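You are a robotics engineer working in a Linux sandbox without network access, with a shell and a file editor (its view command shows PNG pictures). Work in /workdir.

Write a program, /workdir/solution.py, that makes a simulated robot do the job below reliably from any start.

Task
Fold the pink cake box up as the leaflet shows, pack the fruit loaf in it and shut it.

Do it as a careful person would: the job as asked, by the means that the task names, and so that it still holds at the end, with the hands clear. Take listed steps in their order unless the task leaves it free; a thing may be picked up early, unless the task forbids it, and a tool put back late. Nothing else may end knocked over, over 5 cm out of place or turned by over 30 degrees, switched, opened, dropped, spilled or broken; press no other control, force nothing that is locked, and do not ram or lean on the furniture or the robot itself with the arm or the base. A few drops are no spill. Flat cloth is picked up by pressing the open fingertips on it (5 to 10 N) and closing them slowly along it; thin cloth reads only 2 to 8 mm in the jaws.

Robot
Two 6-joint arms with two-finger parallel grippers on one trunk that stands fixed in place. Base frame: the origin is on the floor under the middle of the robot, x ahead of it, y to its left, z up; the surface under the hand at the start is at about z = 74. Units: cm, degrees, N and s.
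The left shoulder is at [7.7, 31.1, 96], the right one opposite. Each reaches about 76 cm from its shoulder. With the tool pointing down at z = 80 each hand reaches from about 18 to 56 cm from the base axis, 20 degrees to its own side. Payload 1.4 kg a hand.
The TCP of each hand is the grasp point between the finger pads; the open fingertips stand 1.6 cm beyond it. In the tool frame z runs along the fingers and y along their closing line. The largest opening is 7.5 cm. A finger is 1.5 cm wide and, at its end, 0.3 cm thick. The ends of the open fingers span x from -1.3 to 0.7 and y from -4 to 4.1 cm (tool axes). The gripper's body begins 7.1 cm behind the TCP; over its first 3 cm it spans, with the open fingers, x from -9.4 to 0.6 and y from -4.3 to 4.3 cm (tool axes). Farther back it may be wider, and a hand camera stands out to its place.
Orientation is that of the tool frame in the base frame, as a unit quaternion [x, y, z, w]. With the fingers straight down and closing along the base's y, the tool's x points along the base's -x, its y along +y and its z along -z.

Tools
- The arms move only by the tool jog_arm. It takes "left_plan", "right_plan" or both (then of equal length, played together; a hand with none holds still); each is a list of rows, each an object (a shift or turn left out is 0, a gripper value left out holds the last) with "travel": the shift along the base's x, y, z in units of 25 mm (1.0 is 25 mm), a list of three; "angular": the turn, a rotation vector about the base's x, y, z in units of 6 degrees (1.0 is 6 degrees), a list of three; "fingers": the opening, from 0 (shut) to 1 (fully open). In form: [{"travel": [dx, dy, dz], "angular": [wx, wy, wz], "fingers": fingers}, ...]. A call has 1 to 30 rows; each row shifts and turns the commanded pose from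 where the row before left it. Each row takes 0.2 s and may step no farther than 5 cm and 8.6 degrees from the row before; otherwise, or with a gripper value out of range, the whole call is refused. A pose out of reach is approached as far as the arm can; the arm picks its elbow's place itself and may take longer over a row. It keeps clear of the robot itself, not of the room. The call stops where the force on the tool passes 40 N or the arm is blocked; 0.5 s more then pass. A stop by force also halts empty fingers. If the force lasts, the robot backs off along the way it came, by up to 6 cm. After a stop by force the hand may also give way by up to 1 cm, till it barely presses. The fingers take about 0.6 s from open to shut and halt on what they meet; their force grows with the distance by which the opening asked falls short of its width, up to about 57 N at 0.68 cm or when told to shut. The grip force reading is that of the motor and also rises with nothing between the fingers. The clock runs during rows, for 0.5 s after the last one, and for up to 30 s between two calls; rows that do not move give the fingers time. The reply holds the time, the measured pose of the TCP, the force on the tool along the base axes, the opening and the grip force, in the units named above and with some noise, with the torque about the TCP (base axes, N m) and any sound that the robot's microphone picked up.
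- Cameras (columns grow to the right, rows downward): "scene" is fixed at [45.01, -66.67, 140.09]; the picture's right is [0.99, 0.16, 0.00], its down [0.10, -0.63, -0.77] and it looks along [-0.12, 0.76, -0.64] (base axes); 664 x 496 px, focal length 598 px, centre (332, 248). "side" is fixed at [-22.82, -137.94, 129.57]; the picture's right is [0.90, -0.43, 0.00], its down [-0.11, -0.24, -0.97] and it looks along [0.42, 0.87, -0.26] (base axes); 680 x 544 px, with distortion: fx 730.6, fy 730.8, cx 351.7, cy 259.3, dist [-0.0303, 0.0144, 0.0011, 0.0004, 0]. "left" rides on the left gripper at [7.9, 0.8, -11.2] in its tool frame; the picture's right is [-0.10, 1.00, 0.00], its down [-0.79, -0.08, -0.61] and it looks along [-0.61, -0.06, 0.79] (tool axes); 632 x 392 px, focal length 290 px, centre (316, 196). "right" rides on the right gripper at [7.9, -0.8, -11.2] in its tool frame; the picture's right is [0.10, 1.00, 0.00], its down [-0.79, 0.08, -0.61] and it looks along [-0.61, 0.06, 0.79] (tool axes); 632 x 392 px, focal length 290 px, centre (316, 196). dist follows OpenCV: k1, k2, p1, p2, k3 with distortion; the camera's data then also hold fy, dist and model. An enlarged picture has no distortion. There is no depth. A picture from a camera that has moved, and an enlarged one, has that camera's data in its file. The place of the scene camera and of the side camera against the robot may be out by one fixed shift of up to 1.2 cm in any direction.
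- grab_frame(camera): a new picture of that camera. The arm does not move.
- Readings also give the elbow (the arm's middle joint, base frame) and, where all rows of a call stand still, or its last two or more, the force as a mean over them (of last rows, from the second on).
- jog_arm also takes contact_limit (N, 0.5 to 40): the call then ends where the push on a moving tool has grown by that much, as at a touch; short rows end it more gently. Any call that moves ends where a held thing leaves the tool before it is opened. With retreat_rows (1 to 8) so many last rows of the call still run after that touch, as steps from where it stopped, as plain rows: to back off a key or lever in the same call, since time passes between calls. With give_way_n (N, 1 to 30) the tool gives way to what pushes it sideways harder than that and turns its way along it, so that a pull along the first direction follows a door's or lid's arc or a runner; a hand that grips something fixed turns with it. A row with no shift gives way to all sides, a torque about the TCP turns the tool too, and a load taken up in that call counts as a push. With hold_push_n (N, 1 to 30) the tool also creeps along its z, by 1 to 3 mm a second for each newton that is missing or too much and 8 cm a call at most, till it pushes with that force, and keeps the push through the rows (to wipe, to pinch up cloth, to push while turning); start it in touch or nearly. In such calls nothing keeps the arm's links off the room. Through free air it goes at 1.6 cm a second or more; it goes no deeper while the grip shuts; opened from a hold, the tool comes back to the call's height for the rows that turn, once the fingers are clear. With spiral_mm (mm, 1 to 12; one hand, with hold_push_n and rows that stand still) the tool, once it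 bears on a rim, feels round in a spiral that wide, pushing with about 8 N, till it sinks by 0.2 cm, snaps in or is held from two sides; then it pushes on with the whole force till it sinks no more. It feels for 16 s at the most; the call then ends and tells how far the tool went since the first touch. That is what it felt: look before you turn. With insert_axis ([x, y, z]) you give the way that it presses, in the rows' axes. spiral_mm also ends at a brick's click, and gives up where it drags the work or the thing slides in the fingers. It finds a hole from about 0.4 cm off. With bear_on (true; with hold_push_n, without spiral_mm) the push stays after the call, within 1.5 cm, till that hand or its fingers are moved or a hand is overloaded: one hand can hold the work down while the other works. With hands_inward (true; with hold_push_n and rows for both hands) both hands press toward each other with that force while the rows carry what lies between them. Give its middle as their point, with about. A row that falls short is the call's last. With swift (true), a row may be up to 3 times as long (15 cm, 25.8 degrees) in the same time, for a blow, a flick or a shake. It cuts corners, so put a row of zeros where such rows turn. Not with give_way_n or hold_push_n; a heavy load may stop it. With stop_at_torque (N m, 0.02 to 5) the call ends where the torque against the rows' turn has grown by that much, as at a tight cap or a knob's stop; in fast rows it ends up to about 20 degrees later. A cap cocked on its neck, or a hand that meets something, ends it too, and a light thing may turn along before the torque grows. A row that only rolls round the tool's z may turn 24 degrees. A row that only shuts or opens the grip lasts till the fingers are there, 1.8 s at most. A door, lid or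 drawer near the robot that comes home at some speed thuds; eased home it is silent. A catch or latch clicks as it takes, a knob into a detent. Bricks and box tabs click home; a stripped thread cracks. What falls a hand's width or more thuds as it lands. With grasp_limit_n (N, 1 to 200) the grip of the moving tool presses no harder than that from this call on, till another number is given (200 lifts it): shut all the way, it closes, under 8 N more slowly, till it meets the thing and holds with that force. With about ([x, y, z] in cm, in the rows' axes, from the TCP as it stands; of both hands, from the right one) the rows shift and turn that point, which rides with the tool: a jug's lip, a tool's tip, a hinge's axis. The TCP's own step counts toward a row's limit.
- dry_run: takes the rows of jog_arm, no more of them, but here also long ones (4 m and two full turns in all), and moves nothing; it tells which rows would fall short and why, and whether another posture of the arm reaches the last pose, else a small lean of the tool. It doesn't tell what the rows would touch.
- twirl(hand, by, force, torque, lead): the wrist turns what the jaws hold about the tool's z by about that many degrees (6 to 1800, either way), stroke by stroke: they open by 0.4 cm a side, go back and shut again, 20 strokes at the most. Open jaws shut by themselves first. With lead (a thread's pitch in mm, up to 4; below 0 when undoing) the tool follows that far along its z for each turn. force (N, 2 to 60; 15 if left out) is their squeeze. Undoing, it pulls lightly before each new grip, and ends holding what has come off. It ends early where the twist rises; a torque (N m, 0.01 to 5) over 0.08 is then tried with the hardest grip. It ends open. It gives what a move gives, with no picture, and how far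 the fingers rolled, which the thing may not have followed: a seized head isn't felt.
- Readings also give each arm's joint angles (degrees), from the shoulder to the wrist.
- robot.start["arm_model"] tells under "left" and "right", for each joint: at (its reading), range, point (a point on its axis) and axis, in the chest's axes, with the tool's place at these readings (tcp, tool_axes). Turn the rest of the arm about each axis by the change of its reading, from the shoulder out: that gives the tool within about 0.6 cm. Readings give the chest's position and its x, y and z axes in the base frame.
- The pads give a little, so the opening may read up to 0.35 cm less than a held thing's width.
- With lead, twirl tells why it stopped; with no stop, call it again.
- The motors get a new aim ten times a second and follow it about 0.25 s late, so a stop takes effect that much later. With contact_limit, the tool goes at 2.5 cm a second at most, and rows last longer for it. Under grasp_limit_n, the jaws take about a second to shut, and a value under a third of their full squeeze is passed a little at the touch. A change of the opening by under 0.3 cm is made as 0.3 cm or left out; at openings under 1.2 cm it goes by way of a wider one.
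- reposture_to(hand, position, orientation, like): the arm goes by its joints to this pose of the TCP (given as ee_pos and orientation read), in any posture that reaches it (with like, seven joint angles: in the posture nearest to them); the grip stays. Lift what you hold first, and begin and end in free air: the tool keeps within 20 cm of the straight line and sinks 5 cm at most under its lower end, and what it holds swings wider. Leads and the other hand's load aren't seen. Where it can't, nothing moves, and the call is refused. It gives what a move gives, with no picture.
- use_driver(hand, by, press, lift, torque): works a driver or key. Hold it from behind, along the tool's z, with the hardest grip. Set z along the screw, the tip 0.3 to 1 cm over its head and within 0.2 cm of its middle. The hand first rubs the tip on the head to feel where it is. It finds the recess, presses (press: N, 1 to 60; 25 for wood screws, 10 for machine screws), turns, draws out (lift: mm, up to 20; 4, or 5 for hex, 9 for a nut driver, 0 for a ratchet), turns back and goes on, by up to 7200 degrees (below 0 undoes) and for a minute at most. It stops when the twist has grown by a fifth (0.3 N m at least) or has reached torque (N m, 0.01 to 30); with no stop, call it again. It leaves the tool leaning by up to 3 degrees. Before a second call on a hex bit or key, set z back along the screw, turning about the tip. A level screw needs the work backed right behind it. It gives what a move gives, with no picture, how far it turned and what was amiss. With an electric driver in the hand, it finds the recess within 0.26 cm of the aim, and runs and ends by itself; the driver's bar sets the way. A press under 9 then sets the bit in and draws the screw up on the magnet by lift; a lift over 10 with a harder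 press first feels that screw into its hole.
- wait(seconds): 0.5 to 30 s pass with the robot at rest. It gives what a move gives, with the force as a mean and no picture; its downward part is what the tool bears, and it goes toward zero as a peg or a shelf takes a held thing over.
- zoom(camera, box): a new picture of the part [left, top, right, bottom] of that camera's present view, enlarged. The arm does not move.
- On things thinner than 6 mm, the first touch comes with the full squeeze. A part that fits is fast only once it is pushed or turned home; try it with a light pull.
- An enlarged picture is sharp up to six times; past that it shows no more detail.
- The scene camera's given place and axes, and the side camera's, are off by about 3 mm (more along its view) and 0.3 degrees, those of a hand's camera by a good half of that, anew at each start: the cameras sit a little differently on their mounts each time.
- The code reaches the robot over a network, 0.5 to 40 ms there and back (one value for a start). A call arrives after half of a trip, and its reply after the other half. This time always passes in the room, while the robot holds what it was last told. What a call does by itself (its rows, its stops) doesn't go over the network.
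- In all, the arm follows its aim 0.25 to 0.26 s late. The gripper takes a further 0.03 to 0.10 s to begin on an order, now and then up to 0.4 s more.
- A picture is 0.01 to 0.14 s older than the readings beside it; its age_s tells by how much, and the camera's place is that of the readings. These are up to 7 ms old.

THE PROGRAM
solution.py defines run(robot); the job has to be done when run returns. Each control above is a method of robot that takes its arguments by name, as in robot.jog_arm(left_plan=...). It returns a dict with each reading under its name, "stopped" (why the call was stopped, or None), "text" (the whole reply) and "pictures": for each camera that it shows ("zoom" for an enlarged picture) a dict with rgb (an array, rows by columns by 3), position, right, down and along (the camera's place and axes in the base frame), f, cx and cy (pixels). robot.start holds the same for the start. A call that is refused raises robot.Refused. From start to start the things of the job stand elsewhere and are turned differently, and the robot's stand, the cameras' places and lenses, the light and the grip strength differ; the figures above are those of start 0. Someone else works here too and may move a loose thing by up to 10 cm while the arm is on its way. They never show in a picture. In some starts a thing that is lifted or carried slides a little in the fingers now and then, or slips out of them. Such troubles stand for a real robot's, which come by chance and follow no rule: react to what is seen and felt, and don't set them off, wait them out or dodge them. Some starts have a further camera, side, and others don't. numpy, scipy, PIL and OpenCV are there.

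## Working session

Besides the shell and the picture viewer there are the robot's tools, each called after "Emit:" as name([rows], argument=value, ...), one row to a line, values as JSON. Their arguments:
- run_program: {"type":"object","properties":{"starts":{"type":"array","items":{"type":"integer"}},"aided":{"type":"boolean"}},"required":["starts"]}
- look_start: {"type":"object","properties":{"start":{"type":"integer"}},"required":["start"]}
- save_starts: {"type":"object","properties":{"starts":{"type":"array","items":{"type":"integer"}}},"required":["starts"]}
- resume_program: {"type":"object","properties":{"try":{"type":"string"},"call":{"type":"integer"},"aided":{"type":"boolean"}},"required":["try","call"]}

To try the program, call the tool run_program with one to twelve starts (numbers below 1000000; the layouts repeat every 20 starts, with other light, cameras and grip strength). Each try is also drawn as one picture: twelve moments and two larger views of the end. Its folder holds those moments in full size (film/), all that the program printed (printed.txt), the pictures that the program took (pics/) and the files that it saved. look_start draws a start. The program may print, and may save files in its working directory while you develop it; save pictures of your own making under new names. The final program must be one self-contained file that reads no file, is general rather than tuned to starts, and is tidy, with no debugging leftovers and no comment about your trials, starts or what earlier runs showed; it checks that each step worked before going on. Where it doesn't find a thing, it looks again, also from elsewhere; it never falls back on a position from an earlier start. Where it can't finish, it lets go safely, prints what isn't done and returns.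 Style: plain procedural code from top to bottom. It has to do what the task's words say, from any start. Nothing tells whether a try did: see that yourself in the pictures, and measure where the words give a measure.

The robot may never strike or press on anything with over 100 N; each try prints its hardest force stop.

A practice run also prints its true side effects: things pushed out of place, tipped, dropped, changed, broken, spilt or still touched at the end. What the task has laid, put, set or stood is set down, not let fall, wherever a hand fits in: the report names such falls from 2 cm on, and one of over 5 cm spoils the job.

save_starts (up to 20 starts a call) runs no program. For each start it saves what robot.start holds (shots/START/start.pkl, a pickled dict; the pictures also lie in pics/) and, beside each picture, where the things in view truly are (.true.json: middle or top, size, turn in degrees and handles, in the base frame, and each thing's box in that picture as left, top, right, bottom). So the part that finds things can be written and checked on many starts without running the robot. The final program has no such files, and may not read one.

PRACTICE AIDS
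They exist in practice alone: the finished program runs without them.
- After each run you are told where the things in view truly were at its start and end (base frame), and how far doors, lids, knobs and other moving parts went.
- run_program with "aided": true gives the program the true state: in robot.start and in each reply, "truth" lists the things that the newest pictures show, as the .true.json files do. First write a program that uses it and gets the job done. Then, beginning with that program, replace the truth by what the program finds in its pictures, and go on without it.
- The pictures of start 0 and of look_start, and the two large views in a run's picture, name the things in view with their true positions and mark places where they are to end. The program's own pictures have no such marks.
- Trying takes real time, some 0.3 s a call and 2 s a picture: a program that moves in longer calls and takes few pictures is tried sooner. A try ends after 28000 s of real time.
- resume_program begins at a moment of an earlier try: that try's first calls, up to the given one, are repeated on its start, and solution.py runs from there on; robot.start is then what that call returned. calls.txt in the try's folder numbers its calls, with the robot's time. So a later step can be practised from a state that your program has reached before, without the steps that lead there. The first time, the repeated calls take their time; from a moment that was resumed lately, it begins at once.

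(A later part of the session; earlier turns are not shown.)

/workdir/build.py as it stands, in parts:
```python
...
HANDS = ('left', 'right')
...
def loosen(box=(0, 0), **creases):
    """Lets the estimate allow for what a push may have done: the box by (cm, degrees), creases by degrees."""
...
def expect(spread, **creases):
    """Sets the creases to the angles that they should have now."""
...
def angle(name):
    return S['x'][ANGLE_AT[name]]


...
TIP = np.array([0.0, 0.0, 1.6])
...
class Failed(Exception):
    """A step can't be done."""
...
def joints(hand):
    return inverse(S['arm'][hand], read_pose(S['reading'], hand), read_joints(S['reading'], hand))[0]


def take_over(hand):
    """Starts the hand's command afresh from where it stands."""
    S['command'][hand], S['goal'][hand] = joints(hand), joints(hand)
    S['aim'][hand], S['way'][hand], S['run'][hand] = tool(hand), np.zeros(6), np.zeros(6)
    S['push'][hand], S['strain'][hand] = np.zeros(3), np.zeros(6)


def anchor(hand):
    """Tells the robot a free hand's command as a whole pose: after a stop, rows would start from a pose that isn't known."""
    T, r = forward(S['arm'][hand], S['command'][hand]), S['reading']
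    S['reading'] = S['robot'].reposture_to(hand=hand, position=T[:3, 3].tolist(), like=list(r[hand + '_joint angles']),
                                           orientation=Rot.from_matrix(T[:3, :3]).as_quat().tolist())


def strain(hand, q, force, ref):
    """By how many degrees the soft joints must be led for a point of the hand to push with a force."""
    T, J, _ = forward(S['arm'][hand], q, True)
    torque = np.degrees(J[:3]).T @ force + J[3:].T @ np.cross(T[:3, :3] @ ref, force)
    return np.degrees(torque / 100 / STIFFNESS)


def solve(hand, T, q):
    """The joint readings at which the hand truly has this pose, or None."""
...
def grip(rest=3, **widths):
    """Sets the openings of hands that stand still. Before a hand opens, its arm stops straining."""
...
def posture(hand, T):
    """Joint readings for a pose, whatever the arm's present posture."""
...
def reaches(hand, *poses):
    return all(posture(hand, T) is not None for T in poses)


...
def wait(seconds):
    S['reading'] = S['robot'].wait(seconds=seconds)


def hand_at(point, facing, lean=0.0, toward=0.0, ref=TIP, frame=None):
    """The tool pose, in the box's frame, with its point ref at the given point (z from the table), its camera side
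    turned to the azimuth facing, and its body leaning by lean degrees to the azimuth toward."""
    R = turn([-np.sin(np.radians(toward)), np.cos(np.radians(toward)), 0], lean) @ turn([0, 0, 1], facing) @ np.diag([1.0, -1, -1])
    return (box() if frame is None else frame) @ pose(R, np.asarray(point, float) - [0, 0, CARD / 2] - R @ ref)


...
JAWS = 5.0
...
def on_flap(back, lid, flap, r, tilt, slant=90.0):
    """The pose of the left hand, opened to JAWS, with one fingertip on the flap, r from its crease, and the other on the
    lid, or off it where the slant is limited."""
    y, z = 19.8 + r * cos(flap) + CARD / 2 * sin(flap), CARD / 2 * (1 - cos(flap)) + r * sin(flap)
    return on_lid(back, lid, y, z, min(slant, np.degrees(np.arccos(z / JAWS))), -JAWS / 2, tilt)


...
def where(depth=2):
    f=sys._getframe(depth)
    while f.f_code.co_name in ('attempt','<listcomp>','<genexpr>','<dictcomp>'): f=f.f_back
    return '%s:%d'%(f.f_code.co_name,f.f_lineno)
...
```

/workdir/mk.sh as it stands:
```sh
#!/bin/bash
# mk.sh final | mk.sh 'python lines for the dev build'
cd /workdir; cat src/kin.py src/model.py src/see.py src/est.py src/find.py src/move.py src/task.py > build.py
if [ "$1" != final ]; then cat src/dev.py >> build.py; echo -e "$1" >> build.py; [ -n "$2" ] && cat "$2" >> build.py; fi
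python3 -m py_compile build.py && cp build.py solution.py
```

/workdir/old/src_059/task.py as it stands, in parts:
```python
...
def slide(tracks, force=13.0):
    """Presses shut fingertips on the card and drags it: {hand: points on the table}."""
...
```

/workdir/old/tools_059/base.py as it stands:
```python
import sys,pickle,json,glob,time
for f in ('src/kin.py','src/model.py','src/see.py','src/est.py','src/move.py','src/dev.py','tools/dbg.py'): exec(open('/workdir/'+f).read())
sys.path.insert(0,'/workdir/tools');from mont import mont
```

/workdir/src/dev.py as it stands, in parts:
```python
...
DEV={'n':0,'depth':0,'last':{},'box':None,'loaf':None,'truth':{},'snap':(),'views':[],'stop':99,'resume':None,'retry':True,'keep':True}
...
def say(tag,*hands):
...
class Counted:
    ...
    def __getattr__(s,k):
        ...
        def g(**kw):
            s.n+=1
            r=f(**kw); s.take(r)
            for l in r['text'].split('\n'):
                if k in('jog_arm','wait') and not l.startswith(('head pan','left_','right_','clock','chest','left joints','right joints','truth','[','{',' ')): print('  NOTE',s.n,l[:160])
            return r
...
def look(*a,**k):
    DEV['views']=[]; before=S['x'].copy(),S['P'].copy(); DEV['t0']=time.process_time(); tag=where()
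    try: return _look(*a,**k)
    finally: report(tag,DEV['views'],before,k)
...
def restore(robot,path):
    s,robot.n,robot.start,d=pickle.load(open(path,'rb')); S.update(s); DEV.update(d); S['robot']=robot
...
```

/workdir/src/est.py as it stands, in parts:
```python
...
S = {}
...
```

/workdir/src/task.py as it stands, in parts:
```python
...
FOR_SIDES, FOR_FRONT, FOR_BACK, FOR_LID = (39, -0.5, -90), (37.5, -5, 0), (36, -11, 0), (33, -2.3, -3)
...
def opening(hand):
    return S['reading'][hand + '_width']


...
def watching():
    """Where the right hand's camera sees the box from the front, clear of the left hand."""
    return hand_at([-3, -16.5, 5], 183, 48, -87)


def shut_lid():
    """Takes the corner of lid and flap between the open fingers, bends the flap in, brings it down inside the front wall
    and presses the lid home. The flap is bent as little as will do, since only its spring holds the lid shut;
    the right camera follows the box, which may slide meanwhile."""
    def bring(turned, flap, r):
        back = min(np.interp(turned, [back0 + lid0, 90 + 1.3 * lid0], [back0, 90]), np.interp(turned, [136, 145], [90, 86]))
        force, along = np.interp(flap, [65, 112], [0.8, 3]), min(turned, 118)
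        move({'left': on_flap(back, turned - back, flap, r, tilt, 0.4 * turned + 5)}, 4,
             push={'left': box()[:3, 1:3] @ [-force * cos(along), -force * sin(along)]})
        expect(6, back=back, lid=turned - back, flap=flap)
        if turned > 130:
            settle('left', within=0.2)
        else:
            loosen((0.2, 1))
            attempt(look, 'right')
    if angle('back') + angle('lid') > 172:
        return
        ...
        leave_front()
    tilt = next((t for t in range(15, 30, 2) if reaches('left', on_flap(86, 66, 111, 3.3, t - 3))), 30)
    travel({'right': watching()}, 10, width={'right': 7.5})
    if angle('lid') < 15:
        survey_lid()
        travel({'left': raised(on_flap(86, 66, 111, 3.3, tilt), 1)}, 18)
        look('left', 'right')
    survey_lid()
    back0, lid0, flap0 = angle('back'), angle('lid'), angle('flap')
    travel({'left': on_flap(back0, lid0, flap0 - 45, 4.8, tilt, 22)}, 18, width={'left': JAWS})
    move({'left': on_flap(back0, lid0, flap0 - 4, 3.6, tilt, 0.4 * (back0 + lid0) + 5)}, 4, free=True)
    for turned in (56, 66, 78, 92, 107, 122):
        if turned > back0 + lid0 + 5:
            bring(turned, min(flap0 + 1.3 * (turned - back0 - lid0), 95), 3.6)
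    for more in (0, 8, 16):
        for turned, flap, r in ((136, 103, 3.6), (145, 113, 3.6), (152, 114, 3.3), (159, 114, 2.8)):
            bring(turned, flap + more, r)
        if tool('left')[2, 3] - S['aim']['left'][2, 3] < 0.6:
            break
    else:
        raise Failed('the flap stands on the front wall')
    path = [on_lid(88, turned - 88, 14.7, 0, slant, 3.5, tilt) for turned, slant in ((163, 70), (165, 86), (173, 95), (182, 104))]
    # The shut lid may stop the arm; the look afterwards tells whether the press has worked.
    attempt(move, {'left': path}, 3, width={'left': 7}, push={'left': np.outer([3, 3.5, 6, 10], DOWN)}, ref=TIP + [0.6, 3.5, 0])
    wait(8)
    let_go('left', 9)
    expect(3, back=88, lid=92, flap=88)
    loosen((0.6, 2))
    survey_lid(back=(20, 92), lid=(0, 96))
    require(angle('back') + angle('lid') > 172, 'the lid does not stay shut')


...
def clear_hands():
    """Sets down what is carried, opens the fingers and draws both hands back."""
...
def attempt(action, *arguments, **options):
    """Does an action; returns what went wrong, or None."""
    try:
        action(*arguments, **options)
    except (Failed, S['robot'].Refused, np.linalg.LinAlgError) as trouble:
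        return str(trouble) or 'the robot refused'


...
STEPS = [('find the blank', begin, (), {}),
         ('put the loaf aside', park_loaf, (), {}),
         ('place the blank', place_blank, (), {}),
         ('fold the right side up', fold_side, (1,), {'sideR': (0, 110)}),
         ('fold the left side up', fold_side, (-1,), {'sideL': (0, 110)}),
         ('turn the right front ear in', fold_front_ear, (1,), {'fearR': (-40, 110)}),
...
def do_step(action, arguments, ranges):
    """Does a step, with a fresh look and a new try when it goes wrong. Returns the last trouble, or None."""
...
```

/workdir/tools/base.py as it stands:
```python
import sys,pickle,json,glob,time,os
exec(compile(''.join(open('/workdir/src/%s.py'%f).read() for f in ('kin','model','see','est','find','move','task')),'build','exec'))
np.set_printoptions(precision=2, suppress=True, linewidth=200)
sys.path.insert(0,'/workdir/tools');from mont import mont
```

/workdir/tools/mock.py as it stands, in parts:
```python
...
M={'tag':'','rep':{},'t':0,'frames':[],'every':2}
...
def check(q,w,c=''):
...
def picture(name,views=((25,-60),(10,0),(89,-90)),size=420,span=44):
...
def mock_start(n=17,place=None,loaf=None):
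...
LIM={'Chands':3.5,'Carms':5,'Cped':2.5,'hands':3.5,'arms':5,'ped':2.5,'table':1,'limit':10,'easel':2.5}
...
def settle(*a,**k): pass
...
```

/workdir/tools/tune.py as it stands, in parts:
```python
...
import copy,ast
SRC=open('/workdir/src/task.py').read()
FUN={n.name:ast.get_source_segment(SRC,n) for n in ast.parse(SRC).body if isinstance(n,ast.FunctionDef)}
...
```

```bash
cd /workdir && python3 - <<'E'
p='src/task.py'; s=open(p).read()
s=s.replace('''    return hand_at([-3, -16.5, 5], 183, 48, -87)

''','''    return hand_at([-3, -16.5, 5], 183, 48, -87)


def back_box():
    """Sets the shut right fingertips against the front wall, so that the box can't slide away from the left hand."""
    def before_wall(gap):
        return hand_at([-1, -5.5 - gap, 2.6], 183, 52, -87)
    grip(right=0)
    move({'right': before_wall(2.5)}, 8, free=True)
    attempt(look, 'right')
    move({'right': before_wall(0.05)}, 4, free=True)
    settle('right')

''')
s=s.replace('''    and presses the lid home. The flap is bent as little as will do, since only its spring holds the lid shut;
    the right camera follows the box, which may slide meanwhile."""''','''    and presses the lid home. The flap is bent as little as will do, since only its spring holds the lid shut.
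    The right camera follows the box meanwhile, and the right hand backs it if it starts to slide."""''')
s=s.replace('''        if turned > 130:
            settle('left', within=0.2)
        else:
            loosen((0.2, 1))
            attempt(look, 'right')
''','''        if turned < 140 and opening('right') > 1:
            loosen((0.2, 1))
            attempt(look, 'right')
            if S['again'] or S['x'][1] < y0 - 0.2:
                back_box()
        if turned > 130:
            settle('left', within=0.2)
''')
s=s.replace('''    back0, lid0, flap0 = angle('back'), angle('lid'), angle('flap')
''','''    y0, back0, lid0, flap0 = S['x'][1], angle('back'), angle('lid'), angle('flap')
''')
s=s.replace('''        raise Failed('the flap stands on the front wall')
''','''        raise Failed('the flap stands on the front wall')
    if opening('right') < 1:
        move({'right': watching()}, 8, free=True)
        grip(right=7.5)
''')
open(p,'w').write(s)
E
diff old/src_123/task.py src/task.py
cat > /tmp/mk1.py <<'E'
exec(open('/workdir/tools/base.py').read()); exec(open('/workdir/tools/mock.py').read())
M['draw']=()
mock_start(16,place=FOR_LID)
expect(1,front=90,top=90,inner=90,sideL=90,sideR=90,fearL=90,fearR=90,bearL=91,bearR=90,back=40,lid=0,flap=67,wingL=92,wingR=92)
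S['again']=True; M['touch']=True; M['every']=1
LIM.update(hands=9,Chands=9,arms=9,Carms=9,table=3)
_b=move
def move(p,*a,**k):
    _b(p,*a,**k)
    if 'left' in p and opening('right')<1 and angle('back')+angle('lid')>150: picture('end')
shut_lid()
E
python3 /tmp/mk1.py | cut -c1-200
```

```text
521a522,532
> def back_box():
>     """Sets the shut right fingertips against the front wall, so that the box can't slide away from the left hand."""
>     def before_wall(gap):
>         return hand_at([-1, -5.5 - gap, 2.6], 183, 52, -87)
>     grip(right=0)
>     move({'right': before_wall(2.5)}, 8, free=True)
>     attempt(look, 'right')
>     move({'right': before_wall(0.05)}, 4, free=True)
>     settle('right')
> 
> 
524,525c535,536
<     and presses the lid home. The flap is bent as little as will do, since only its spring holds the lid shut;
<     the right camera follows the box, which may slide meanwhile."""
---
>     and presses the lid home. The flap is bent as little as will do, since only its spring holds the lid shut.
>     The right camera follows the box meanwhile, and the right hand backs it if it starts to slide."""
532,534c543
<         if turned > 130:
<             settle('left', within=0.2)
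<         else:
---
>         if turned < 140 and opening('right') > 1:
536a546,549
>             if S['again'] or S['x'][1] < y0 - 0.2:
>                 back_box()
>         if turned > 130:
>             settle('left', within=0.2)
550c563
<     back0, lid0, flap0 = angle('back'), angle('lid'), angle('flap')
---
>     y0, back0, lid0, flap0 = S['x'][1], angle('back'), angle('lid'), angle('flap')
562a576,578
>     if opening('right') < 1:
>         move({'right': watching()}, 8, free=True)
>         grip(right=7.5)
 shut_lid:1421         t6  | 
 survey_lid:1285       t8 limit 9.6 lj4; | 
 shut_lid:1424         t14 limit 7.3 lj4; hands 7.2 f-1/f+1; | 
 survey_lid:1285       t18 limit 7.2 lj4; hands 8.6 f-1/f+1; | 
 shut_lid:1428         t24  | 
 move:9                t25  | lf-1/flap 0.2
 move:9                t27  | lf+1/flap -0.5
 move:9                t29  | lf-1/flap -0.0
 move:9                t31  | lf-1/flap -0.0, rf+1/front 0.0
 move:9                t32  | lf+1/lid -0.4, lf+1/flap -0.3, rf+1/front 0.0
 move:9                t34  | lf+1/lid -0.6, lf+1/flap -0.5, rf+1/front 0.0
 move:9                t35 Chands 8.6 f-1/rail; | lf+1/lid -0.5, lf+1/flap -0.4, rf+1/front 0.0
 move:9                t37 hands 6.6 f-1/rail; Chands 6.3 f-1/rail; | lf+1/lid -0.1, lf+1/flap 0.3, rf+1/front 0.0
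 move:9                t38 hands 4.3 f-1/rail; Chands 5.0 f-1/rail; | lf+1/lid -0.1, lf+1/flap 0.3, rf+1/front 0.0
 move:9                t40 hands 3.0 f-1/rail; arms 8.7 lwrist/fore; Chands 3.6 f-1/rail; Carms 8.8 lwrist/fore; | lf+1/lid -0.1, lf-1/flap 0.1, rf+1/front 0.0
 move:9                t41 hands 2.6 u-1/rail; arms 6.7 rfore/wrist; Chands 3.0 u-1/rail; Carms 6.8 rfore/wrist; | lf+1/lid -0.1, lf-1/flap -0.1, rf+1/front 0.0
 move:9                t42 hands 2.1 u-1/rail; arms 5.6 lwrist/fore; Chands 2.4 u-1/rail; Carms 5.8 rfore/wrist; | lf+1/lid -0.1, lf-1/flap -0.1, rf+1/front 0.0
 move:9                t43 hands 1.8 u-1/rail; arms 5.2 lwrist/fore; Chands 2.2 u-1/rail; Carms 5.4 lwrist/fore; | lf+1/lid -0.1, lf-1/flap 0.1, rf+1/front 0.0
 move:9                t45 hands 2.6 u-1/rail; arms 6.2 lwrist/fore; Chands 2.9 u-1/rail; Carms 6.4 lwrist/fore; | lf+1/lid 0.0, lf-1/flap -0.0
 move:9                t48 hands 6.0 f-1/f+1; Chands 7.1 f-1/f+1; | lf+1/lid -0.3
 move:9                t58 hands 6.2 f-1/f+1; Chands 6.9 f-1/f+1; | 
 survey_lid:1285       t61  | 
```

```bash
cd /workdir && cat > /tmp/mk2.py <<'E'
exec(open('/workdir/tools/base.py').read()); exec(open('/workdir/tools/mock.py').read())
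import itertools
res={}
for n,place in ((16,FOR_LID),(3,(32,-3.5,-5)),(12,(34,-1.5,-1))):
    mock_start(n,place=place)
    tilt = next((t for t in range(15, 30, 2) if reaches('left', on_flap(86, 66, 111, 3.3, t - 3))), 30)
    L=[posture('left',on_flap(b,t-b,f,r,tilt,0.4*t+5)) for b,t,f,r in ((90,122,95,3.6),(90,136,103,3.6),(86,152,114,3.3),(86,159,114,2.8))]
    print(n,tilt)
    for x,z,lean,toward,facing in itertools.product((-1,2),(3.8,),(52,60,66,72),(-110,-100,-87,-75),(165,183,200)):
        q=posture('right',hand_at([x,-5.55,z],facing,lean,toward))
        k=(x,z,lean,toward,facing)
        if q is None: res.setdefault(k,[]).append((-9,-9,-9,-9,-9)); continue
        M['rep']={}
        for l in L: check({'left':l,'right':q},{'left':5,'right':0})
        r=M['rep']['']; rg=S['arm']['right']['range']
        res.setdefault(k,[]).append((r['hands'][0],r['arms'][0],r['table'][0],r['ped'][0],(np.minimum(q-rg[:,0],rg[:,1]-q)-[0,0,5,0,0,0]).min()))
out=sorted(((min(np.min(v,0)-[3.5,5,1,2.5,4]),k,np.min(v,0)) for k,v in res.items()),key=lambda t:-t[0])
for o in out[:14]: print('%.1f'%o[0],o[1],o[2])
E
python3 /tmp/mk2.py
```

```text
16 15
3 15
12 15
-0.8 (2, 3.8, 66, -87, 183) [ 2.71  7.34  2.99  2.78 23.35]
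-0.8 (2, 3.8, 72, -100, 183) [ 2.71  9.37  1.99  2.78 24.14]
-0.8 (2, 3.8, 66, -100, 183) [ 2.7   8.79  2.93  2.78 24.84]
-0.8 (2, 3.8, 72, -110, 183) [2.69 9.25 1.9  2.57 6.25]
-0.8 (2, 3.8, 72, -87, 183) [ 2.68  8.04  2.06  2.78 17.39]
-0.9 (2, 3.8, 66, -110, 183) [ 2.63  8.33  3.03  2.01 16.11]
-0.9 (2, 3.8, 72, -100, 200) [ 2.61  8.22  0.93  2.78 22.45]
-0.9 (2, 3.8, 66, -75, 183) [ 2.6   6.55  1.3   2.78 22.09]
-0.9 (2, 3.8, 72, -87, 200) [ 2.6   7.7   2.02  2.78 17.65]
-0.9 (2, 3.8, 72, -75, 200) [ 2.57  6.75  2.01  2.78 16.16]
-1.0 (-1, 3.8, 72, -75, 183) [ 2.52  6.62  0.29  2.78 16.11]
-1.0 (-1, 3.8, 72, -87, 183) [ 2.51  8.28  2.06  2.78 17.75]
-1.0 (-1, 3.8, 66, -75, 183) [ 2.5   6.09  1.3   2.78 22.02]
-1.0 (-1, 3.8, 66, -87, 183) [ 2.49  7.59  2.99  2.78 23.7 ]
```

```bash
cd /workdir && sed -i 's/itertools.product((-1,2),(3.8,),(52,60,66,72),(-110,-100,-87,-75),(165,183,200))/itertools.product((0,2,3.5),(1.8,2.4,3.0),(58,63,68),(-100,-90),(183,192))/' /tmp/mk2.py && sed -i "s/\[3.5,5,1,2.5,4\]/[3.5,5,0.8,2.0,4]/" /tmp/mk2.py && python3 /tmp/mk2.py
```

```text
16 15
3 15
12 15
0.0 (3.5, 2.4, 68, -90, 192) [ 3.55  7.64  1.21  2.78 22.47]
-0.0 (3.5, 2.4, 68, -90, 183) [ 3.49  7.86  1.25  2.78 22.29]
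-0.0 (3.5, 2.4, 68, -100, 183) [ 3.45  8.63  1.22  2.78 28.17]
-0.1 (2, 2.4, 68, -90, 183) [ 3.38  7.93  1.25  2.78 22.49]
-0.1 (2, 2.4, 68, -100, 183) [ 3.37  8.88  1.22  2.78 25.44]
-0.2 (3.5, 1.8, 63, -90, 183) [ 3.35  7.2   1.43  2.78 27.22]
-0.2 (0, 1.8, 68, -90, 183) [ 3.77  8.08  0.65  2.78 22.78]
-0.2 (3.5, 1.8, 68, -90, 183) [ 3.88  7.84  0.65  2.78 22.29]
-0.2 (2, 1.8, 68, -90, 183) [ 3.83  7.89  0.65  2.78 22.49]
-0.2 (2, 1.8, 68, -100, 192) [ 3.32  8.71  0.7   2.78 25.1 ]
-0.2 (0, 1.8, 68, -100, 183) [ 3.65  9.14  0.62  2.07 21.31]
-0.2 (2, 1.8, 68, -100, 183) [ 3.69  8.8   0.62  2.78 25.9 ]
-0.2 (3.5, 1.8, 68, -100, 183) [ 3.78  8.58  0.62  2.78 28.18]
-0.2 (3.5, 1.8, 68, -90, 192) [ 3.81  7.67  0.61  2.78 22.47]
```

```bash
cd /workdir && sed -i 's/((90,122,95,3.6),(90,136,103,3.6),(86,152,114,3.3),(86,159,114,2.8))/((90,122,95,3.6),(90,136,103,3.6),(86,145,113,3.6))/; s/itertools.product((0,2,3.5),(1.8,2.4,3.0),(58,63,68),(-100,-90),(183,192))/itertools.product((0,1.5),(1.8,2.4),(58,61,64),(-96,-90),(183,))/; s/\[3.5,5,0.8,2.0,4\]/[3.5,5,1,2.0,4]/' /tmp/mk2.py && python3 /tmp/mk2.py
```

```text
16 15
3 15
12 15
0.5 (1.5, 2.4, 64, -90, 183) [ 3.99  8.76  1.88  3.17 26.49]
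0.5 (0, 2.4, 64, -90, 183) [ 3.99  8.94  1.88  3.17 26.71]
0.5 (1.5, 2.4, 64, -96, 183) [ 3.95  9.42  1.84  3.17 28.77]
0.4 (1.5, 1.8, 61, -96, 183) [ 3.9   8.95  1.72  3.17 29.56]
0.4 (0, 2.4, 64, -96, 183) [ 3.88  9.7   1.84  2.59 25.08]
0.4 (1.5, 1.8, 61, -90, 183) [ 3.87  8.33  1.75  3.17 29.47]
0.4 (0, 1.8, 61, -90, 183) [ 3.87  8.51  1.75  3.17 29.69]
0.3 (1.5, 1.8, 64, -90, 183) [ 4.19  8.74  1.28  3.17 26.49]
0.3 (0, 1.8, 64, -90, 183) [ 4.19  8.91  1.28  3.17 26.71]
0.3 (0, 1.8, 61, -96, 183) [ 3.77  9.27  1.72  2.65 25.84]
0.2 (0, 1.8, 64, -96, 183) [ 4.12  9.61  1.24  2.59 25.43]
0.2 (1.5, 1.8, 64, -96, 183) [ 4.11  9.35  1.24  3.17 29.11]
0.2 (1.5, 2.4, 61, -96, 183) [ 3.72  8.95  2.32  3.17 29.29]
0.2 (1.5, 1.8, 58, -96, 183) [ 3.67  8.47  2.19  3.17 30.13]
```

```bash
cd /workdir && python3 - <<'E'
p='src/task.py'; s=open(p).read()
s=s.replace("hand_at([-1, -5.5 - gap, 2.6], 183, 52, -87)","hand_at([0.5, -5.45 - gap, 2.2], 183, 63, -90)")
s=s.replace('''    if opening('right') < 1:
        move({'right': watching()}, 8, free=True)
        grip(right=7.5)
''','')
s=s.replace('''        if turned > 130:
            settle('left', within=0.2)
''','''        if turned > 130:
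            settle('left', within=0.2)
        if turned > 140 and opening('right') < 1:
            move({'right': watching()}, 8, free=True)
            grip(right=7.5)
''')
open(p,'w').write(s)
E
sed -i '/^_b=move/,/picture/d' /tmp/mk1.py; python3 /tmp/mk1.py | cut -c1-170
cat > /tmp/re156.py <<'E'
def main(robot):
    start=robot.start
    restore(robot,'/workdir/runs/126_start156/cp_15.pkl')
    S['reading']=dict(start); robot.n=0
    S['reading']=robot.wait(seconds=0.5)
    S['width']={h:opening(h) for h in HANDS}
    what,action,arguments,ranges=STEPS[15]
    if DEV['case']=='retry':
        S['again']=True
        clear_hands()
        print('RESULT',attempt(find_box,**ranges) or attempt(action))
    else:
        for h in HANDS: take_over(h); anchor(h)
        loosen((0.7,2)); look('left','right')
        print('RESULT',do_step(action,arguments,ranges))
    say('END')
E
sed -i "s/'head pan',/'head pan','stops so far',/" src/dev.py
./mk.sh "DEV.update(keep=True,retry=True,fine=True,case='retry')" /tmp/re156.py
```

```text
 shut_lid:1424         t6  | 
 survey_lid:1285       t8 limit 9.6 lj4; | 
 shut_lid:1427         t14 limit 7.3 lj4; hands 7.2 f-1/f+1; | 
 survey_lid:1285       t18 limit 7.2 lj4; hands 8.6 f-1/f+1; | 
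 shut_lid:1431         t24  | 
 shut_lid:1432         t25  | lf-1/flap 0.2
 bring:1404            t27  | lf+1/flap -0.5
 back_box:1391         t29 table 1.8 rrail; | lf-1/flap -0.0
 back_box:1393         t31 table 1.8 rrail; | lf-1/flap -0.0, rf+1/front 0.1
 bring:1404            t32 table 1.8 rrail; | lf+1/lid -0.4, lf+1/flap -0.3, rf+1/front 0.1
 bring:1404            t34 table 1.8 rrail; | lf+1/lid -0.6, lf+1/flap -0.5, rf+1/front 0.1
 bring:1404            t35 table 1.8 rrail; | lf+1/lid -0.5, lf+1/flap -0.4, rf+1/front 0.1
 bring:1404            t37 hands 7.4 f-1/rail; table 1.8 rrail; Chands 7.8 f-1/rail; | lf+1/lid -0.1, lf+1/flap 0.3, rf+1/front 0.1
 bring:1404            t38 hands 5.5 f-1/rail; table 1.8 rrail; Chands 6.2 f-1/rail; | lf+1/lid -0.1, lf+1/flap 0.3, rf+1/front 0.1
 bring:1404            t40 hands 4.3 f-1/rail; table 1.8 rrail; Chands 4.8 f-1/rail; | lf+1/lid -0.1, lf-1/flap 0.1, rf+1/front 0.1
 bring:1404            t41 hands 3.9 u-1/rail; arms 8.9 lwrist/fore; table 1.8 rrail; Chands 4.2 u-1/rail; | lf+1/lid -0.1, lf-1/flap -0.1, rf+1/front 0.1
 bring:1415            t43 hands 4.5 u-1/rail; table 2.5 rrail; Chands 4.8 u-1/rail; | lf+1/lid 0.0, lf-1/flap -0.0
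 bring:1404            t44 hands 8.0 f-1/f+1; Chands 8.5 u-1/f+1; | lf+1/lid -0.1, lf-1/flap -0.1
 bring:1404            t45 hands 7.6 f-1/f+1; Chands 8.0 u-1/f+1; | lf+1/lid -0.1, lf-1/flap 0.1
 attempt:1641          t48 hands 6.0 f-1/f+1; Chands 7.1 f-1/f+1; | lf+1/lid -0.3
 let_go:931            t58 hands 6.2 f-1/f+1; Chands 6.9 f-1/f+1; | 
 survey_lid:1285       t61  | 
```

Emit:
resume_program(try="123_start156", call=479, aided=true)

```text
start 156: the program ran to its end; ended at 898 s after 78 calls; force stops 0; side effects: none; picture: runs/129_start156/film.png
truly, at the start (base frame, cm): pink cake box middle [28.7, 17.2, 74.1], turned -23.0 degrees; fruit loaf middle [34.6, -8.3, 75.5], turned -3.0 degrees; pink cake box inside top [28.7, 17.4, 74.3], turned -23.0 degrees; pink cake box lid middle [34.6, 31.1, 74.1], turned to -0.0 degrees (shut 90.0, open 0.0); pink cake box right lid wing middle [43.0, 27.8, 74.1], turned to 0.0 degrees (shut 90.0, open 0.0); pink cake box back wall middle [31.8, 24.4, 74.1], turned to -0.0 degrees (shut 90.0, open 0.0); pink cake box lid flap middle [37.4, 37.4, 74.1], turned to -0.0 degrees (shut 90.0, open 0.0); pink cake box right back ear middle [41.2, 20.3, 74.1], turned to 0.0 degrees (shut 90.0, open 0.0); pink cake box left lid wing middle [26.5, 34.9, 74.1], turned to 0.0 degrees (shut 90.0, open 0.0); pink cake box right front ear middle [35.0, 6.0, 74.1], turned to -0.0 degrees (shut 90.0, open 0.0); pink cake box left back ear middle [22.3, 28.4, 74.1], turned to 0.0 degrees (shut 90.0, open 0.0); pink cake box inner wall middle [23.2, 4.6, 74.1], turned to 0.0 degrees (shut 90.0, open 0.0); pink cake box wall top middle [24.4, 7.3, 74.1], turned to -0.0 degrees (shut 90.0, open 0.0);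 pink cake box right side middle [38.1, 13.2, 74.1], turned to -0.0 degrees (shut 90.0, open 0.0); pink cake box front wall middle [25.6, 10.1, 74.1], turned to -0.0 degrees (shut 90.0, open 0.0); pink cake box left side middle [19.2, 21.3, 74.1], turned to -0.0 degrees (shut 90.0, open 0.0)
truly, at the end (base frame, cm): pink cake box middle [33.9, -6.1, 74.1], turned -2.0 degrees; fruit loaf middle [33.6, -5.0, 75.8], turned -2.0 degrees; pink cake box inside top [33.9, -5.9, 74.3], turned -2.0 degrees; pink cake box wall top middle [33.7, -10.9, 79.5], turned to 87.9 degrees (shut 90.0, open 0.0); pink cake box front wall middle [33.7, -11.3, 76.8], turned to 89.5 degrees (shut 90.0, open 0.0); pink cake box inner wall middle [33.7, -10.6, 76.9], turned to 91.3 degrees (shut 90.0, open 0.0); pink cake box left side middle [26.2, -5.8, 76.8], turned to 89.1 degrees (shut 90.0, open 0.0); pink cake box lid flap middle [34.1, 0.6, 88.0], turned to 78.8 degrees (shut 90.0, open 0.0); pink cake box left lid wing middle [27.0, 1.1, 83.2], turned to 91.2 degrees (shut 90.0, open 0.0); pink cake box lid middle [34.2, 2.6, 82.9], turned to 37.9 degrees (shut 90.0, open 0.0); pink cake box right side middle [41.5, -6.4, 76.8], turned to 89.6 degrees (shut 90.0, open 0.0); pink cake box left back ear middle [29.3, -1.1, 76.8], turned to 90.0 degrees (shut 90.0, open 0.0); pink cake box right back ear middle [38.8, -1.4, 76.8], turned to 88.4 degrees (shut 90.0, open 0.0); pink cake box back wall middle [34.1, 0.8, 76.2], turned to 50.1 degrees (shut 90.0, open 0.0); pink cake box right lid wing middle [41.3, 0.6, 83.2], turned to 92.4 degrees (shut 90.0, open 0.0)
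truly, parts that move: pink cake box lid turns from 90 (shut) to 0 (open) degrees: -0 at the start, -0 to 68 on the way, 37.9 at the end; pink cake box right lid wing turns from 90 (shut) to 0 (open) degrees: 0 at the start, 0 to 93.2 on the way, 92.4 at the end; pink cake box back wall turns from 90 (shut) to 0 (open) degrees: -0 at the start, -0 to 90.5 on the way, 50.1 at the end; pink cake box lid flap turns from 90 (shut) to 0 (open) degrees: -0 at the start, -0 to 135.9 on the way, 78.8 at the end; pink cake box right back ear turns from 90 (shut) to 0 (open) degrees: 0 at the start, 0 to 97.7 on the way, 88.4 at the end; pink cake box left lid wing turns from 90 (shut) to 0 (open) degrees: 0 at the start, 0 to 92.2 on the way, 91.2 at the end; pink cake box right front ear turns from 90 (shut) to 0 (open) degrees: -0 at the start, -0 to -0 on the way, -0 at the end; pink cake box left back ear turns from 90 (shut) to 0 (open) degrees: 0 at the start, 0 to 99.8 on the way, 90 at the end
```

```bash
cd /workdir && cut -c1-170 runs/129_start156/log.txt | grep -v "^ t \|clear_hands\|hold_front\|slide_held\|leave_front" | sed 's/ tilt 0//; s/inner 9[0-9]\/9[0-9]//'; ls runs/129_start156/*.jpg | tr '\n' ' ' | sed 's/runs\/129_start156\///g'
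```

```text
LOOK 1 locate:True #16 agree 45/51 83/87 95/99 124/128 err [0.1 0.  0.1] flap 78/70 cpu 26.0
LOOK 7 survey_lid:1286 #39 agree 119/121 95/108 err [-0.   0.1 -0.1]  cpu 0.2
 m shut_lid:1432 #43 <36 37 70> e [0.01 -0.11 -0.04] | l tip [0.6 10.7 12.8] off [0.1 -0.1 0. ] F [0. -1. 2.] w 4.97
 m bring:1404 #44 <40 53 85> e [0.01 -0.11 -0.04] | l tip [0.4 6.9 11.5] off [-0.2 0.3 -0.4] F [-4. 2. 0.] w 4.97
LOOK 9 bring:1409 #45 agree 66/74 err [ 0.1 -0.  -0.3] back 43/40 flap 95/85 lid 49/53 cpu 0.1
 g back_box:1390 #46 <40 53 86> e [-0.06 0.01 -0.04] | r tip [-3.4 -16.3 4.8] off [-0.4 0. -0.2] F [0. 2. 3.] w 0.00
 m back_box:1391 #47 <40 53 86> e [-0.06 0.01 -0.04] | r tip [0.8 -8. 2.4] off [0.3 -0. 0.2] F [-3. -1. 3.] w 0.00
LOOK 10 back_box:1392 #48 agree 52/55 err [ 0.  -0.  -0.3] flap 95/86 cpu 0.1
 m back_box:1393 #49 <40 53 86> e [-0.04 0. -0.04] | r tip [0.4 -5.6 2.2] off [-0.1 -0.1 0. ] F [1. -1. 2.] w 0.00
 s back_box:1394 #49 <40 53 86> e [-0.04 0. -0.04] | r tip [0.4 -5.6 2.2] off [-0.1 -0.1 0. ] F [1. -1. 2.] w 0.00
 m bring:1404 #50 <53 56 88> e [-0.04 0. -0.04] | l tip [0.4 4.1 11.4] off [-0.2 0.4 -0.4] F [-3. 3. 0.] w 4.97
 m bring:1404 #51 <63 59 92> e [-0.04 0. -0.04] | l tip [0.4 1.8 10.8] off [-0.2 0.8 -0.1] F [-2. 5. 1.] w 4.97
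 m bring:1404 #52 <64 59 104> e [-0.04 0. -0.04] | l tip [0.4 1.4 10. ] off [-0.2 2.3 0.8] F [-3. 7. 5.] w 5.02
 s bring:1413 #55 <65 58 104> e [-0.04 0. -0.04] | l tip [0.3 1. 9.7] off [-0.2 1.9 0.4] F [0. 7. 17.] w 5.08
 m bring:1404 #56 <65 58 113> e [-0.04 0. -0.04] | l tip [0. 2.2 8. ] off [-0.6 2.7 0.2] F [-0. 7. 6.] w 5.02
 s bring:1413 #59 <90 28 113> e [-0.03 -0.2 -0.04] | l tip [0.1 -0. 8.9] off [-0.5 0.5 1. ] F [2. 1. 10.] w 5.13
 m bring:1415 #60 <90 28 112> e [-0.03 -0.2 -0.04] | r tip [-2.9 -16.4 5.1] off [0.1 0.1 0.1] F [-1. 1. -3.] w 0.00
 g bring:1416 #62 <90 28 112> e [-0.03 -0.2 -0.04] | r tip [-2.9 -16.4 5.1] off [0.1 0.1 0.1] F [0. 0. 0.] w 7.51
 m bring:1404 #63 <77 48 118> e [-0.03 -0.2 -0.04] | l tip [0.1 1.2 7.9] off [-0.5 1.9 0.7] F [-3. 6. 4.] w 5.02
 s bring:1413 #66 <78 49 118> e [-0.03 -0.2 -0.04] | l tip [0.1 0.9 7.6] off [-0.5 1.5 0.4] F [1. 1. 14.] w 5.13
 m bring:1404 #67 <78 52 122> e [-0.03 -0.2 -0.04] | l tip [0.3 1. 7.3] off [-0.3 1.8 0.6] F [-6. 7. 11.] w 5.10
  NOTE 70 stopped in row 1 (left hand): the held thing left the tool; the commanded pose is now the measured one
 s bring:1413 #71 <84 66 135> e [0.53 -1.17 -0.04] | l tip [0.5 -0.5 6.8] off [-0. 0.2 0.1] F [6. -5. 4.] w 5.00
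 m shut_lid:1445 #72 <90 36 133> e [0.44 -1.37 -0.04] | l tip [-0.5 -0. 5.9] off [-1.1 2.3 -0.4] F [1. 3. 19.] w 6.86
 w shut_lid:1446 #73 <90 36 133> e [0.44 -1.37 -0.04]
 m let_go:931 #74 <66 38 79> e [1.08 -3.94 -0.04] | l tip [0.5 -2.3 15.1] off [-0. 0. -0.3] F [1. 0. -2.] w 6.83
LOOK 11 survey_lid:1286 #78 agree 5/51 13/72 err [-0.9  4.  -1.3] back 56/50 flap 88/79 lid 56/38 cpu 2.4
TROUBLE shut_lid () the box is not where it was #78
RESULT the box is not where it was
END #78 <50 38 79> e [1.08 -3.94 -0.04]
s001_locate_scene.jpg s002_locate_right.jpg s003_locate_left.jpg s004_locate_side.jpg s005_hold_front_right.jpg s006_hold_front_right.jpg s007_survey_lid_left.jpg s008_survey_lid_right.jpg s009_bring_right.jpg s010_back_box_right.jpg s011_survey_lid_left.jpg s012_survey_lid_right.jpg 
```

```bash
cd /workdir && cat > /tmp/re156.py <<'E'
_move,_travel,_settle,_wait,_grip,_dlook=move,travel,settle,wait,grip,look
def main(robot):
    global move,travel,look
    start=robot.start
    restore(robot,'/workdir/runs/126_start156/cp_15.pkl')
    robot.n=0
    S['reading']=robot.wait(seconds=0.5)
    S['width']={'left':JAWS,'right':7.5}
    what,action,arguments,ranges=STEPS[15]
    # skip the program's moves up to the step that the earlier try has already made
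    S['x'][:3]=32.8,-2.3,-3; loosen((0.2,1))
    count=[0]
    def skip_move(paths,*a,**k):
        global move,travel,look
        if sys._getframe(1).f_code.co_name=='bring':
            if sys._getframe(1).f_locals['turned']==DEV['upto']:
                move,travel,look=_move,_travel,_dlook
                for h in HANDS: take_over(h)
                q=solve('left',paths['left'],joints('left'))
                S['aim']['left'],S['goal']['left'],S['aim']['right']=paths['left'],q,watching()
                S['way']['left']=DEV['way']; S['push']['left']=k['push']['left']; S['strain']['left']=strain('left',q,k['push']['left'],TIP)
                S['command']['left']=q+np.where(DEV['way']>0,*S['lag']['left'])+S['strain']['left']
                S['way']['right']=np.zeros(6)
                say('PICKED UP','left','right')
            else:
                q=posture('left',paths['left']); DEV['q']=q
                DEV['way']=np.sign(posture('left',on_flap(90,DEV['upto']-90,95,3.6,15,0.4*DEV['upto']+5))-q)
    move=skip_move; travel=look=lambda *a,**k:None
    print('RESULT',attempt(action))
    say('END')
E
./mk.sh "DEV.update(keep=True,retry=True,fine=True,upto=122)" /tmp/re156.py
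```

```text
(no output)
```

Emit:
resume_program(try="123_start156", call=454, aided=true)

```text
start 156: the program ran to its end; ended at 787 s after 36 calls; force stops 0; side effects: none; picture: runs/130_start156/film.png
truly, at the start (base frame, cm): pink cake box middle [28.7, 17.2, 74.1], turned -23.0 degrees; fruit loaf middle [34.6, -8.3, 75.5], turned -3.0 degrees; pink cake box inside top [28.7, 17.4, 74.3], turned -23.0 degrees; pink cake box lid middle [34.6, 31.1, 74.1], turned to -0.0 degrees (shut 90.0, open 0.0); pink cake box right lid wing middle [43.0, 27.8, 74.1], turned to 0.0 degrees (shut 90.0, open 0.0); pink cake box back wall middle [31.8, 24.4, 74.1], turned to -0.0 degrees (shut 90.0, open 0.0); pink cake box lid flap middle [37.4, 37.4, 74.1], turned to -0.0 degrees (shut 90.0, open 0.0); pink cake box right back ear middle [41.2, 20.3, 74.1], turned to 0.0 degrees (shut 90.0, open 0.0); pink cake box left lid wing middle [26.5, 34.9, 74.1], turned to 0.0 degrees (shut 90.0, open 0.0); pink cake box right front ear middle [35.0, 6.0, 74.1], turned to -0.0 degrees (shut 90.0, open 0.0); pink cake box left back ear middle [22.3, 28.4, 74.1], turned to 0.0 degrees (shut 90.0, open 0.0); pink cake box inner wall middle [23.2, 4.6, 74.1], turned to 0.0 degrees (shut 90.0, open 0.0); pink cake box wall top middle [24.4, 7.3, 74.1], turned to -0.0 degrees (shut 90.0, open 0.0); pink cake box right side middle [38.1, 13.2, 74.1], turned to -0.0 degrees (shut 90.0, open 0.0); pink cake box front wall middle [25.6, 10.1, 74.1], turned to -0.0 degrees (shut 90.0, open 0.0); pink cake box left side middle [19.2, 21.3, 74.1], turned to -0.0 degrees (shut 90.0, open 0.0)
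truly, at the end (base frame, cm): pink cake box middle [33.2, -6.0, 74.1], turned -5.0 degrees; fruit loaf middle [32.9, -5.6, 75.8], turned -5.0 degrees; pink cake box inside top [33.2, -5.8, 74.3], turned -5.0 degrees; pink cake box wall top middle [32.7, -10.8, 79.5], turned to 88.1 degrees (shut 90.0, open 0.0); pink cake box front wall middle [32.7, -11.1, 76.8], turned to 89.5 degrees (shut 90.0, open 0.0); pink cake box inner wall middle [32.7, -10.4, 76.9], turned to 91.1 degrees (shut 90.0, open 0.0); pink cake box lid flap middle [34.3, 6.2, 87.6], turned to 72.2 degrees (shut 90.0, open 0.0); pink cake box left lid wing middle [27.0, 4.5, 83.2], turned to 92.2 degrees (shut 90.0, open 0.0); pink cake box left side middle [25.5, -5.2, 76.8], turned to 89.2 degrees (shut 90.0, open 0.0); pink cake box lid middle [34.2, 5.2, 82.0], turned to 9.9 degrees (shut 90.0, open 0.0); pink cake box right side middle [40.8, -6.7, 76.8], turned to 89.6 degrees (shut 90.0, open 0.0); pink cake box left back ear middle [28.9, -0.8, 76.8], turned to 92.0 degrees (shut 90.0, open 0.0); pink cake box right back ear middle [38.3, -1.5, 76.8], turned to 88.4 degrees (shut 90.0, open 0.0); pink cake box right lid wing middle [41.2, 3.1, 83.2], turned to 93.2 degrees (shut 90.0, open 0.0); pink cake box back wall middle [33.8, 0.9, 76.1], turned to 47.9 degrees (shut 90.0, open 0.0)
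truly, parts that move: pink cake box lid turns from 90 (shut) to 0 (open) degrees: -0 at the start, -1.7 to 36.5 on the way, 9.9 at the end; pink cake box right lid wing turns from 90 (shut) to 0 (open) degrees: 0 at the start, 0 to 93.2 on the way, 93.2 at the end; pink cake box back wall turns from 90 (shut) to 0 (open) degrees: -0 at the start, -0 to 90.5 on the way, 47.9 at the end; pink cake box lid flap turns from 90 (shut) to 0 (open) degrees: -0 at the start, -0 to 124.4 on the way, 72.2 at the end; pink cake box right back ear turns from 90 (shut) to 0 (open) degrees: 0 at the start, 0 to 90.1 on the way, 88.4 at the end; pink cake box left lid wing turns from 90 (shut) to 0 (open) degrees: 0 at the start, 0 to 92.2 on the way, 92.2 at the end; pink cake box right front ear turns from 90 (shut) to 0 (open) degrees: -0 at the start, -0 to -0 on the way, -0 at the end; pink cake box left back ear turns from 90 (shut) to 0 (open) degrees: 0 at the start, 0 to 92.1 on the way, 92 at the end
```

```bash
cd /workdir && cut -c1-200 runs/130_start156/log.txt | grep -v "^ t \|clear_hands\|hold_front\|slide_held\|leave_front" | sed 's/ tilt 0//; s/inner 9[0-9]\/9[0-9]//'; ls runs/130_start156/*.jpg | tr '\n' ' ' | sed 's/runs\/130_start156\///g'
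```

```text
PICKED UP #1 <90 18 115> e [0.02 -0.4 -0.04] | l tip [0.5 0.8 10.7] off [-0.1 1. -0.4] F [-3. 4. 2.] w 5.00 | r tip [-3.3 -16.5 4.5] off [-0.3 -0. -0.5] F [-0. 0. 2.] w 7.45
LOOK 1 bring:1409 #2 agree 73/79 err [ 0.1  0.  -0.4] back 84/90 flap 105/115 lid 30/18 cpu 0.1
 g back_box:1390 #3 <90 18 115> e [-0.12 -0.03 -0.04] | r tip [-3.4 -16.2 4.5] off [-0.4 -0. -0.5] F [-1. 0. 1.] w 0.00
 m back_box:1391 #4 <90 18 115> e [-0.12 -0.03 -0.04] | r tip [0.6 -8.3 1.6] off [0.1 -0.3 -0.6] F [-2. -2. 3.] w 0.00
LOOK 2 back_box:1392 #5 agree 74/81 err [ 0.1  0.1 -0.4] back 84/90 flap 107/115 lid 29/18 cpu 0.1
 m back_box:1393 #6 <90 18 115> e [-0.12 -0.1 -0.04] | r tip [0.3 -5.9 1.4] off [-0.2 -0.4 -0.8] F [1. -2. 2.] w 0.00
 s back_box:1394 #8 <90 18 115> e [-0.12 -0.1 -0.04] | r tip [0.5 -5.5 2.2] off [0. 0. 0.] F [-0. 1. -3.] w 0.00
 m bring:1404 #9 <90 31 120> e [-0.12 -0.1 -0.04] | l tip [0.4 0.2 9.2] off [-0.2 1.2 -0.1] F [-3. 5. 3.] w 5.02
 s bring:1413 #12 <90 31 118> e [-0.12 -0.1 -0.04] | l tip [0.4 -0.1 9.2] off [-0.2 0.9 -0. ] F [5. -1. 6.] w 5.05
  NOTE 13 stopped in row 4 (left hand): the held thing left the tool; the commanded pose is now the measured one
 m bring:1404 #14 <90 36 123> e [-0.22 -0.1 -0.04] | l tip [0.3 0.2 8.2] off [-0.3 0.8 0.3] F [-0. 2. 3.] w 5.02
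 s bring:1413 #17 <90 32 122> e [-0.22 -0.1 0.06] | l tip [0.3 0.6 7.9] off [-0.3 1.2 -0. ] F [-1. 4. 1.] w 5.05
 m bring:1415 #18 <90 31 122> e [-0.2 -0.3 -0.04] | r tip [-2.4 -16.2 5.4] off [0.6 0.3 0.4] F [1. 1. -3.] w 0.00
 g bring:1416 #20 <90 31 122> e [-0.2 -0.4 -0.04] | r tip [-2.5 -16.2 5.4] off [0.5 0.3 0.4] F [-0. 0. -0.] w 7.48
  NOTE 21 stopped in row 3 (left hand): the held thing left the tool; the commanded pose is now the measured one
 m bring:1404 #22 <90 20 80> e [-0.06 -0.99 -0.04] | l tip [0.4 0.6 7.6] off [-0.2 1.3 0.4] F [-2. 4. 2.] w 5.00
 s bring:1413 #25 <90 21 76> e [-0.06 -1.09 -0.04] | l tip [0.3 0.4 7.1] off [-0.3 1.1 -0.1] F [1. 3. 3.] w 5.05
 m bring:1404 #26 <90 21 78> e [-0.03 -1.59 -0.04] | l tip [0.4 0.1 7. ] off [-0.2 0.8 0.3] F [-3. 6. 5.] w 5.05
 s bring:1413 #29 <90 20 84> e [0.3 -2.07 -0.04] | l tip [0.8 -0.4 6.8] off [0.2 0.4 0.1] F [1. -1. 14.] w 5.05
  NOTE 30 stopped in row 11 (left hand): the arm was blocked (hand on something outside); the commanded pose is now the measured one
 m shut_lid:1445 #30 <90 -2 87> e [0.31 -2.17 -0.04] | l tip [0.8 -0.5 8. ] off [0. 0. 0.] F [1. 2. 6.] w 6.97
TROUBLE g ({'left': [array([[-0.96,  0.06,  0.26, 32.95],
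       [ 0.07,  1.  ,  0.03, -4.88],
       [-0.26,  0.05, -0.96, 82.34],
       [ 0.  ,  0.  ,  0.  ,  1.  ]]), array([[-0.97,  0.06,  0.25, 32.98],
       [ 0.01,  0.98, -0.2 , -4.45],
       [-0.25, -0.19, -0.95, 83.02],
       [ 0.  ,  0.  ,  0.  ,  1.  ]]), array([[-0.97,  0.06,  0.25, 32.97],
       [ 0.  ,  0.98, -0.22, -4.54],
       [-0.25, -0.21, -0.94, 82.49],
       [ 0.  ,  0.  ,  0.  ,  1.  ]]), array([[-0.97,  0.06,  0.25, 32.97],
       [ 0.  ,  0.98, -0.22, -4.59],
       [-0.25, -0.21, -0.94, 81.83],
       [ 0.  ,  0.  ,  0.  ,  1.  ]])]}, 3) stopped in row 11 (left hand): the arm was blocked (hand on something outside); the commanded pose is now the measured one #30
 w shut_lid:1446 #31 <87 1 82> e [0.31 -2.17 -0.04]
 m let_go:931 #32 <69 13 72> e [0.48 -3.37 -0.04] | l tip [1.2 -0.4 16.4] off [0.4 0.1 -0.6] F [0. 1. -3.] w 6.97
LOOK 3 survey_lid:1286 #36 agree 27/65 14/111 err [-0.3  3.4  1.6] back 36/48 flap 88/72 lid 44/10 cpu 2.0
TROUBLE shut_lid () the box is not where it was #36
RESULT the box is not where it was
END #36 <48 10 72> e [0.48 -3.37 -0.04]
s001_bring_right.jpg s002_back_box_right.jpg s003_survey_lid_left.jpg s004_survey_lid_right.jpg 
```

```bash
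cd /workdir && sed -n 452,472p runs/130_start156/calls.txt | tr '\n' ';'; cat > solution.py <<'E'
import numpy as np
def run(robot):
    r=robot.start
    print([(k,r[k]) for k in ('left_ee_pos','left_orientation','left_force','left_width','stopped') if k in r])
    for c in ('right','left'): robot.grab_frame(camera=c)
    for c in ('side','scene'):
        p=robot.grab_frame(camera=c)['pictures'][c]
        d=np.array([33,-1,81.])-p['position']; z=d@p['along']; u=p['cx']+p['f']*(d@p['right'])/z; v=p['cy']+p['f']*(d@p['down'])/z; h=13*p['f']/z
        robot.zoom(camera=c,box=[u-1.3*h,v-h,u+1.3*h,v+h])
E
```

```text
452 736.3 s jog_arm;453 736.4 s grab_frame;454 738.5 s jog_arm;455 739.6 s wait;456 739.6 s grab_frame;457 741.3 s jog_arm;458 743.3 s jog_arm;459 743.3 s grab_frame;460 745.0 s jog_arm;461 746.0 s jog_arm;462 746.9 s jog_arm;463 748.2 s jog_arm;464 749.2 s jog_arm;465 750.1 s jog_arm;466 751.0 s jog_arm;467 753.1 s jog_arm;468 753.9 s jog_arm;469 754.8 s jog_arm;470 755.7 s jog_arm;471 756.7 s jog_arm;472 759.0 s jog_arm;
```

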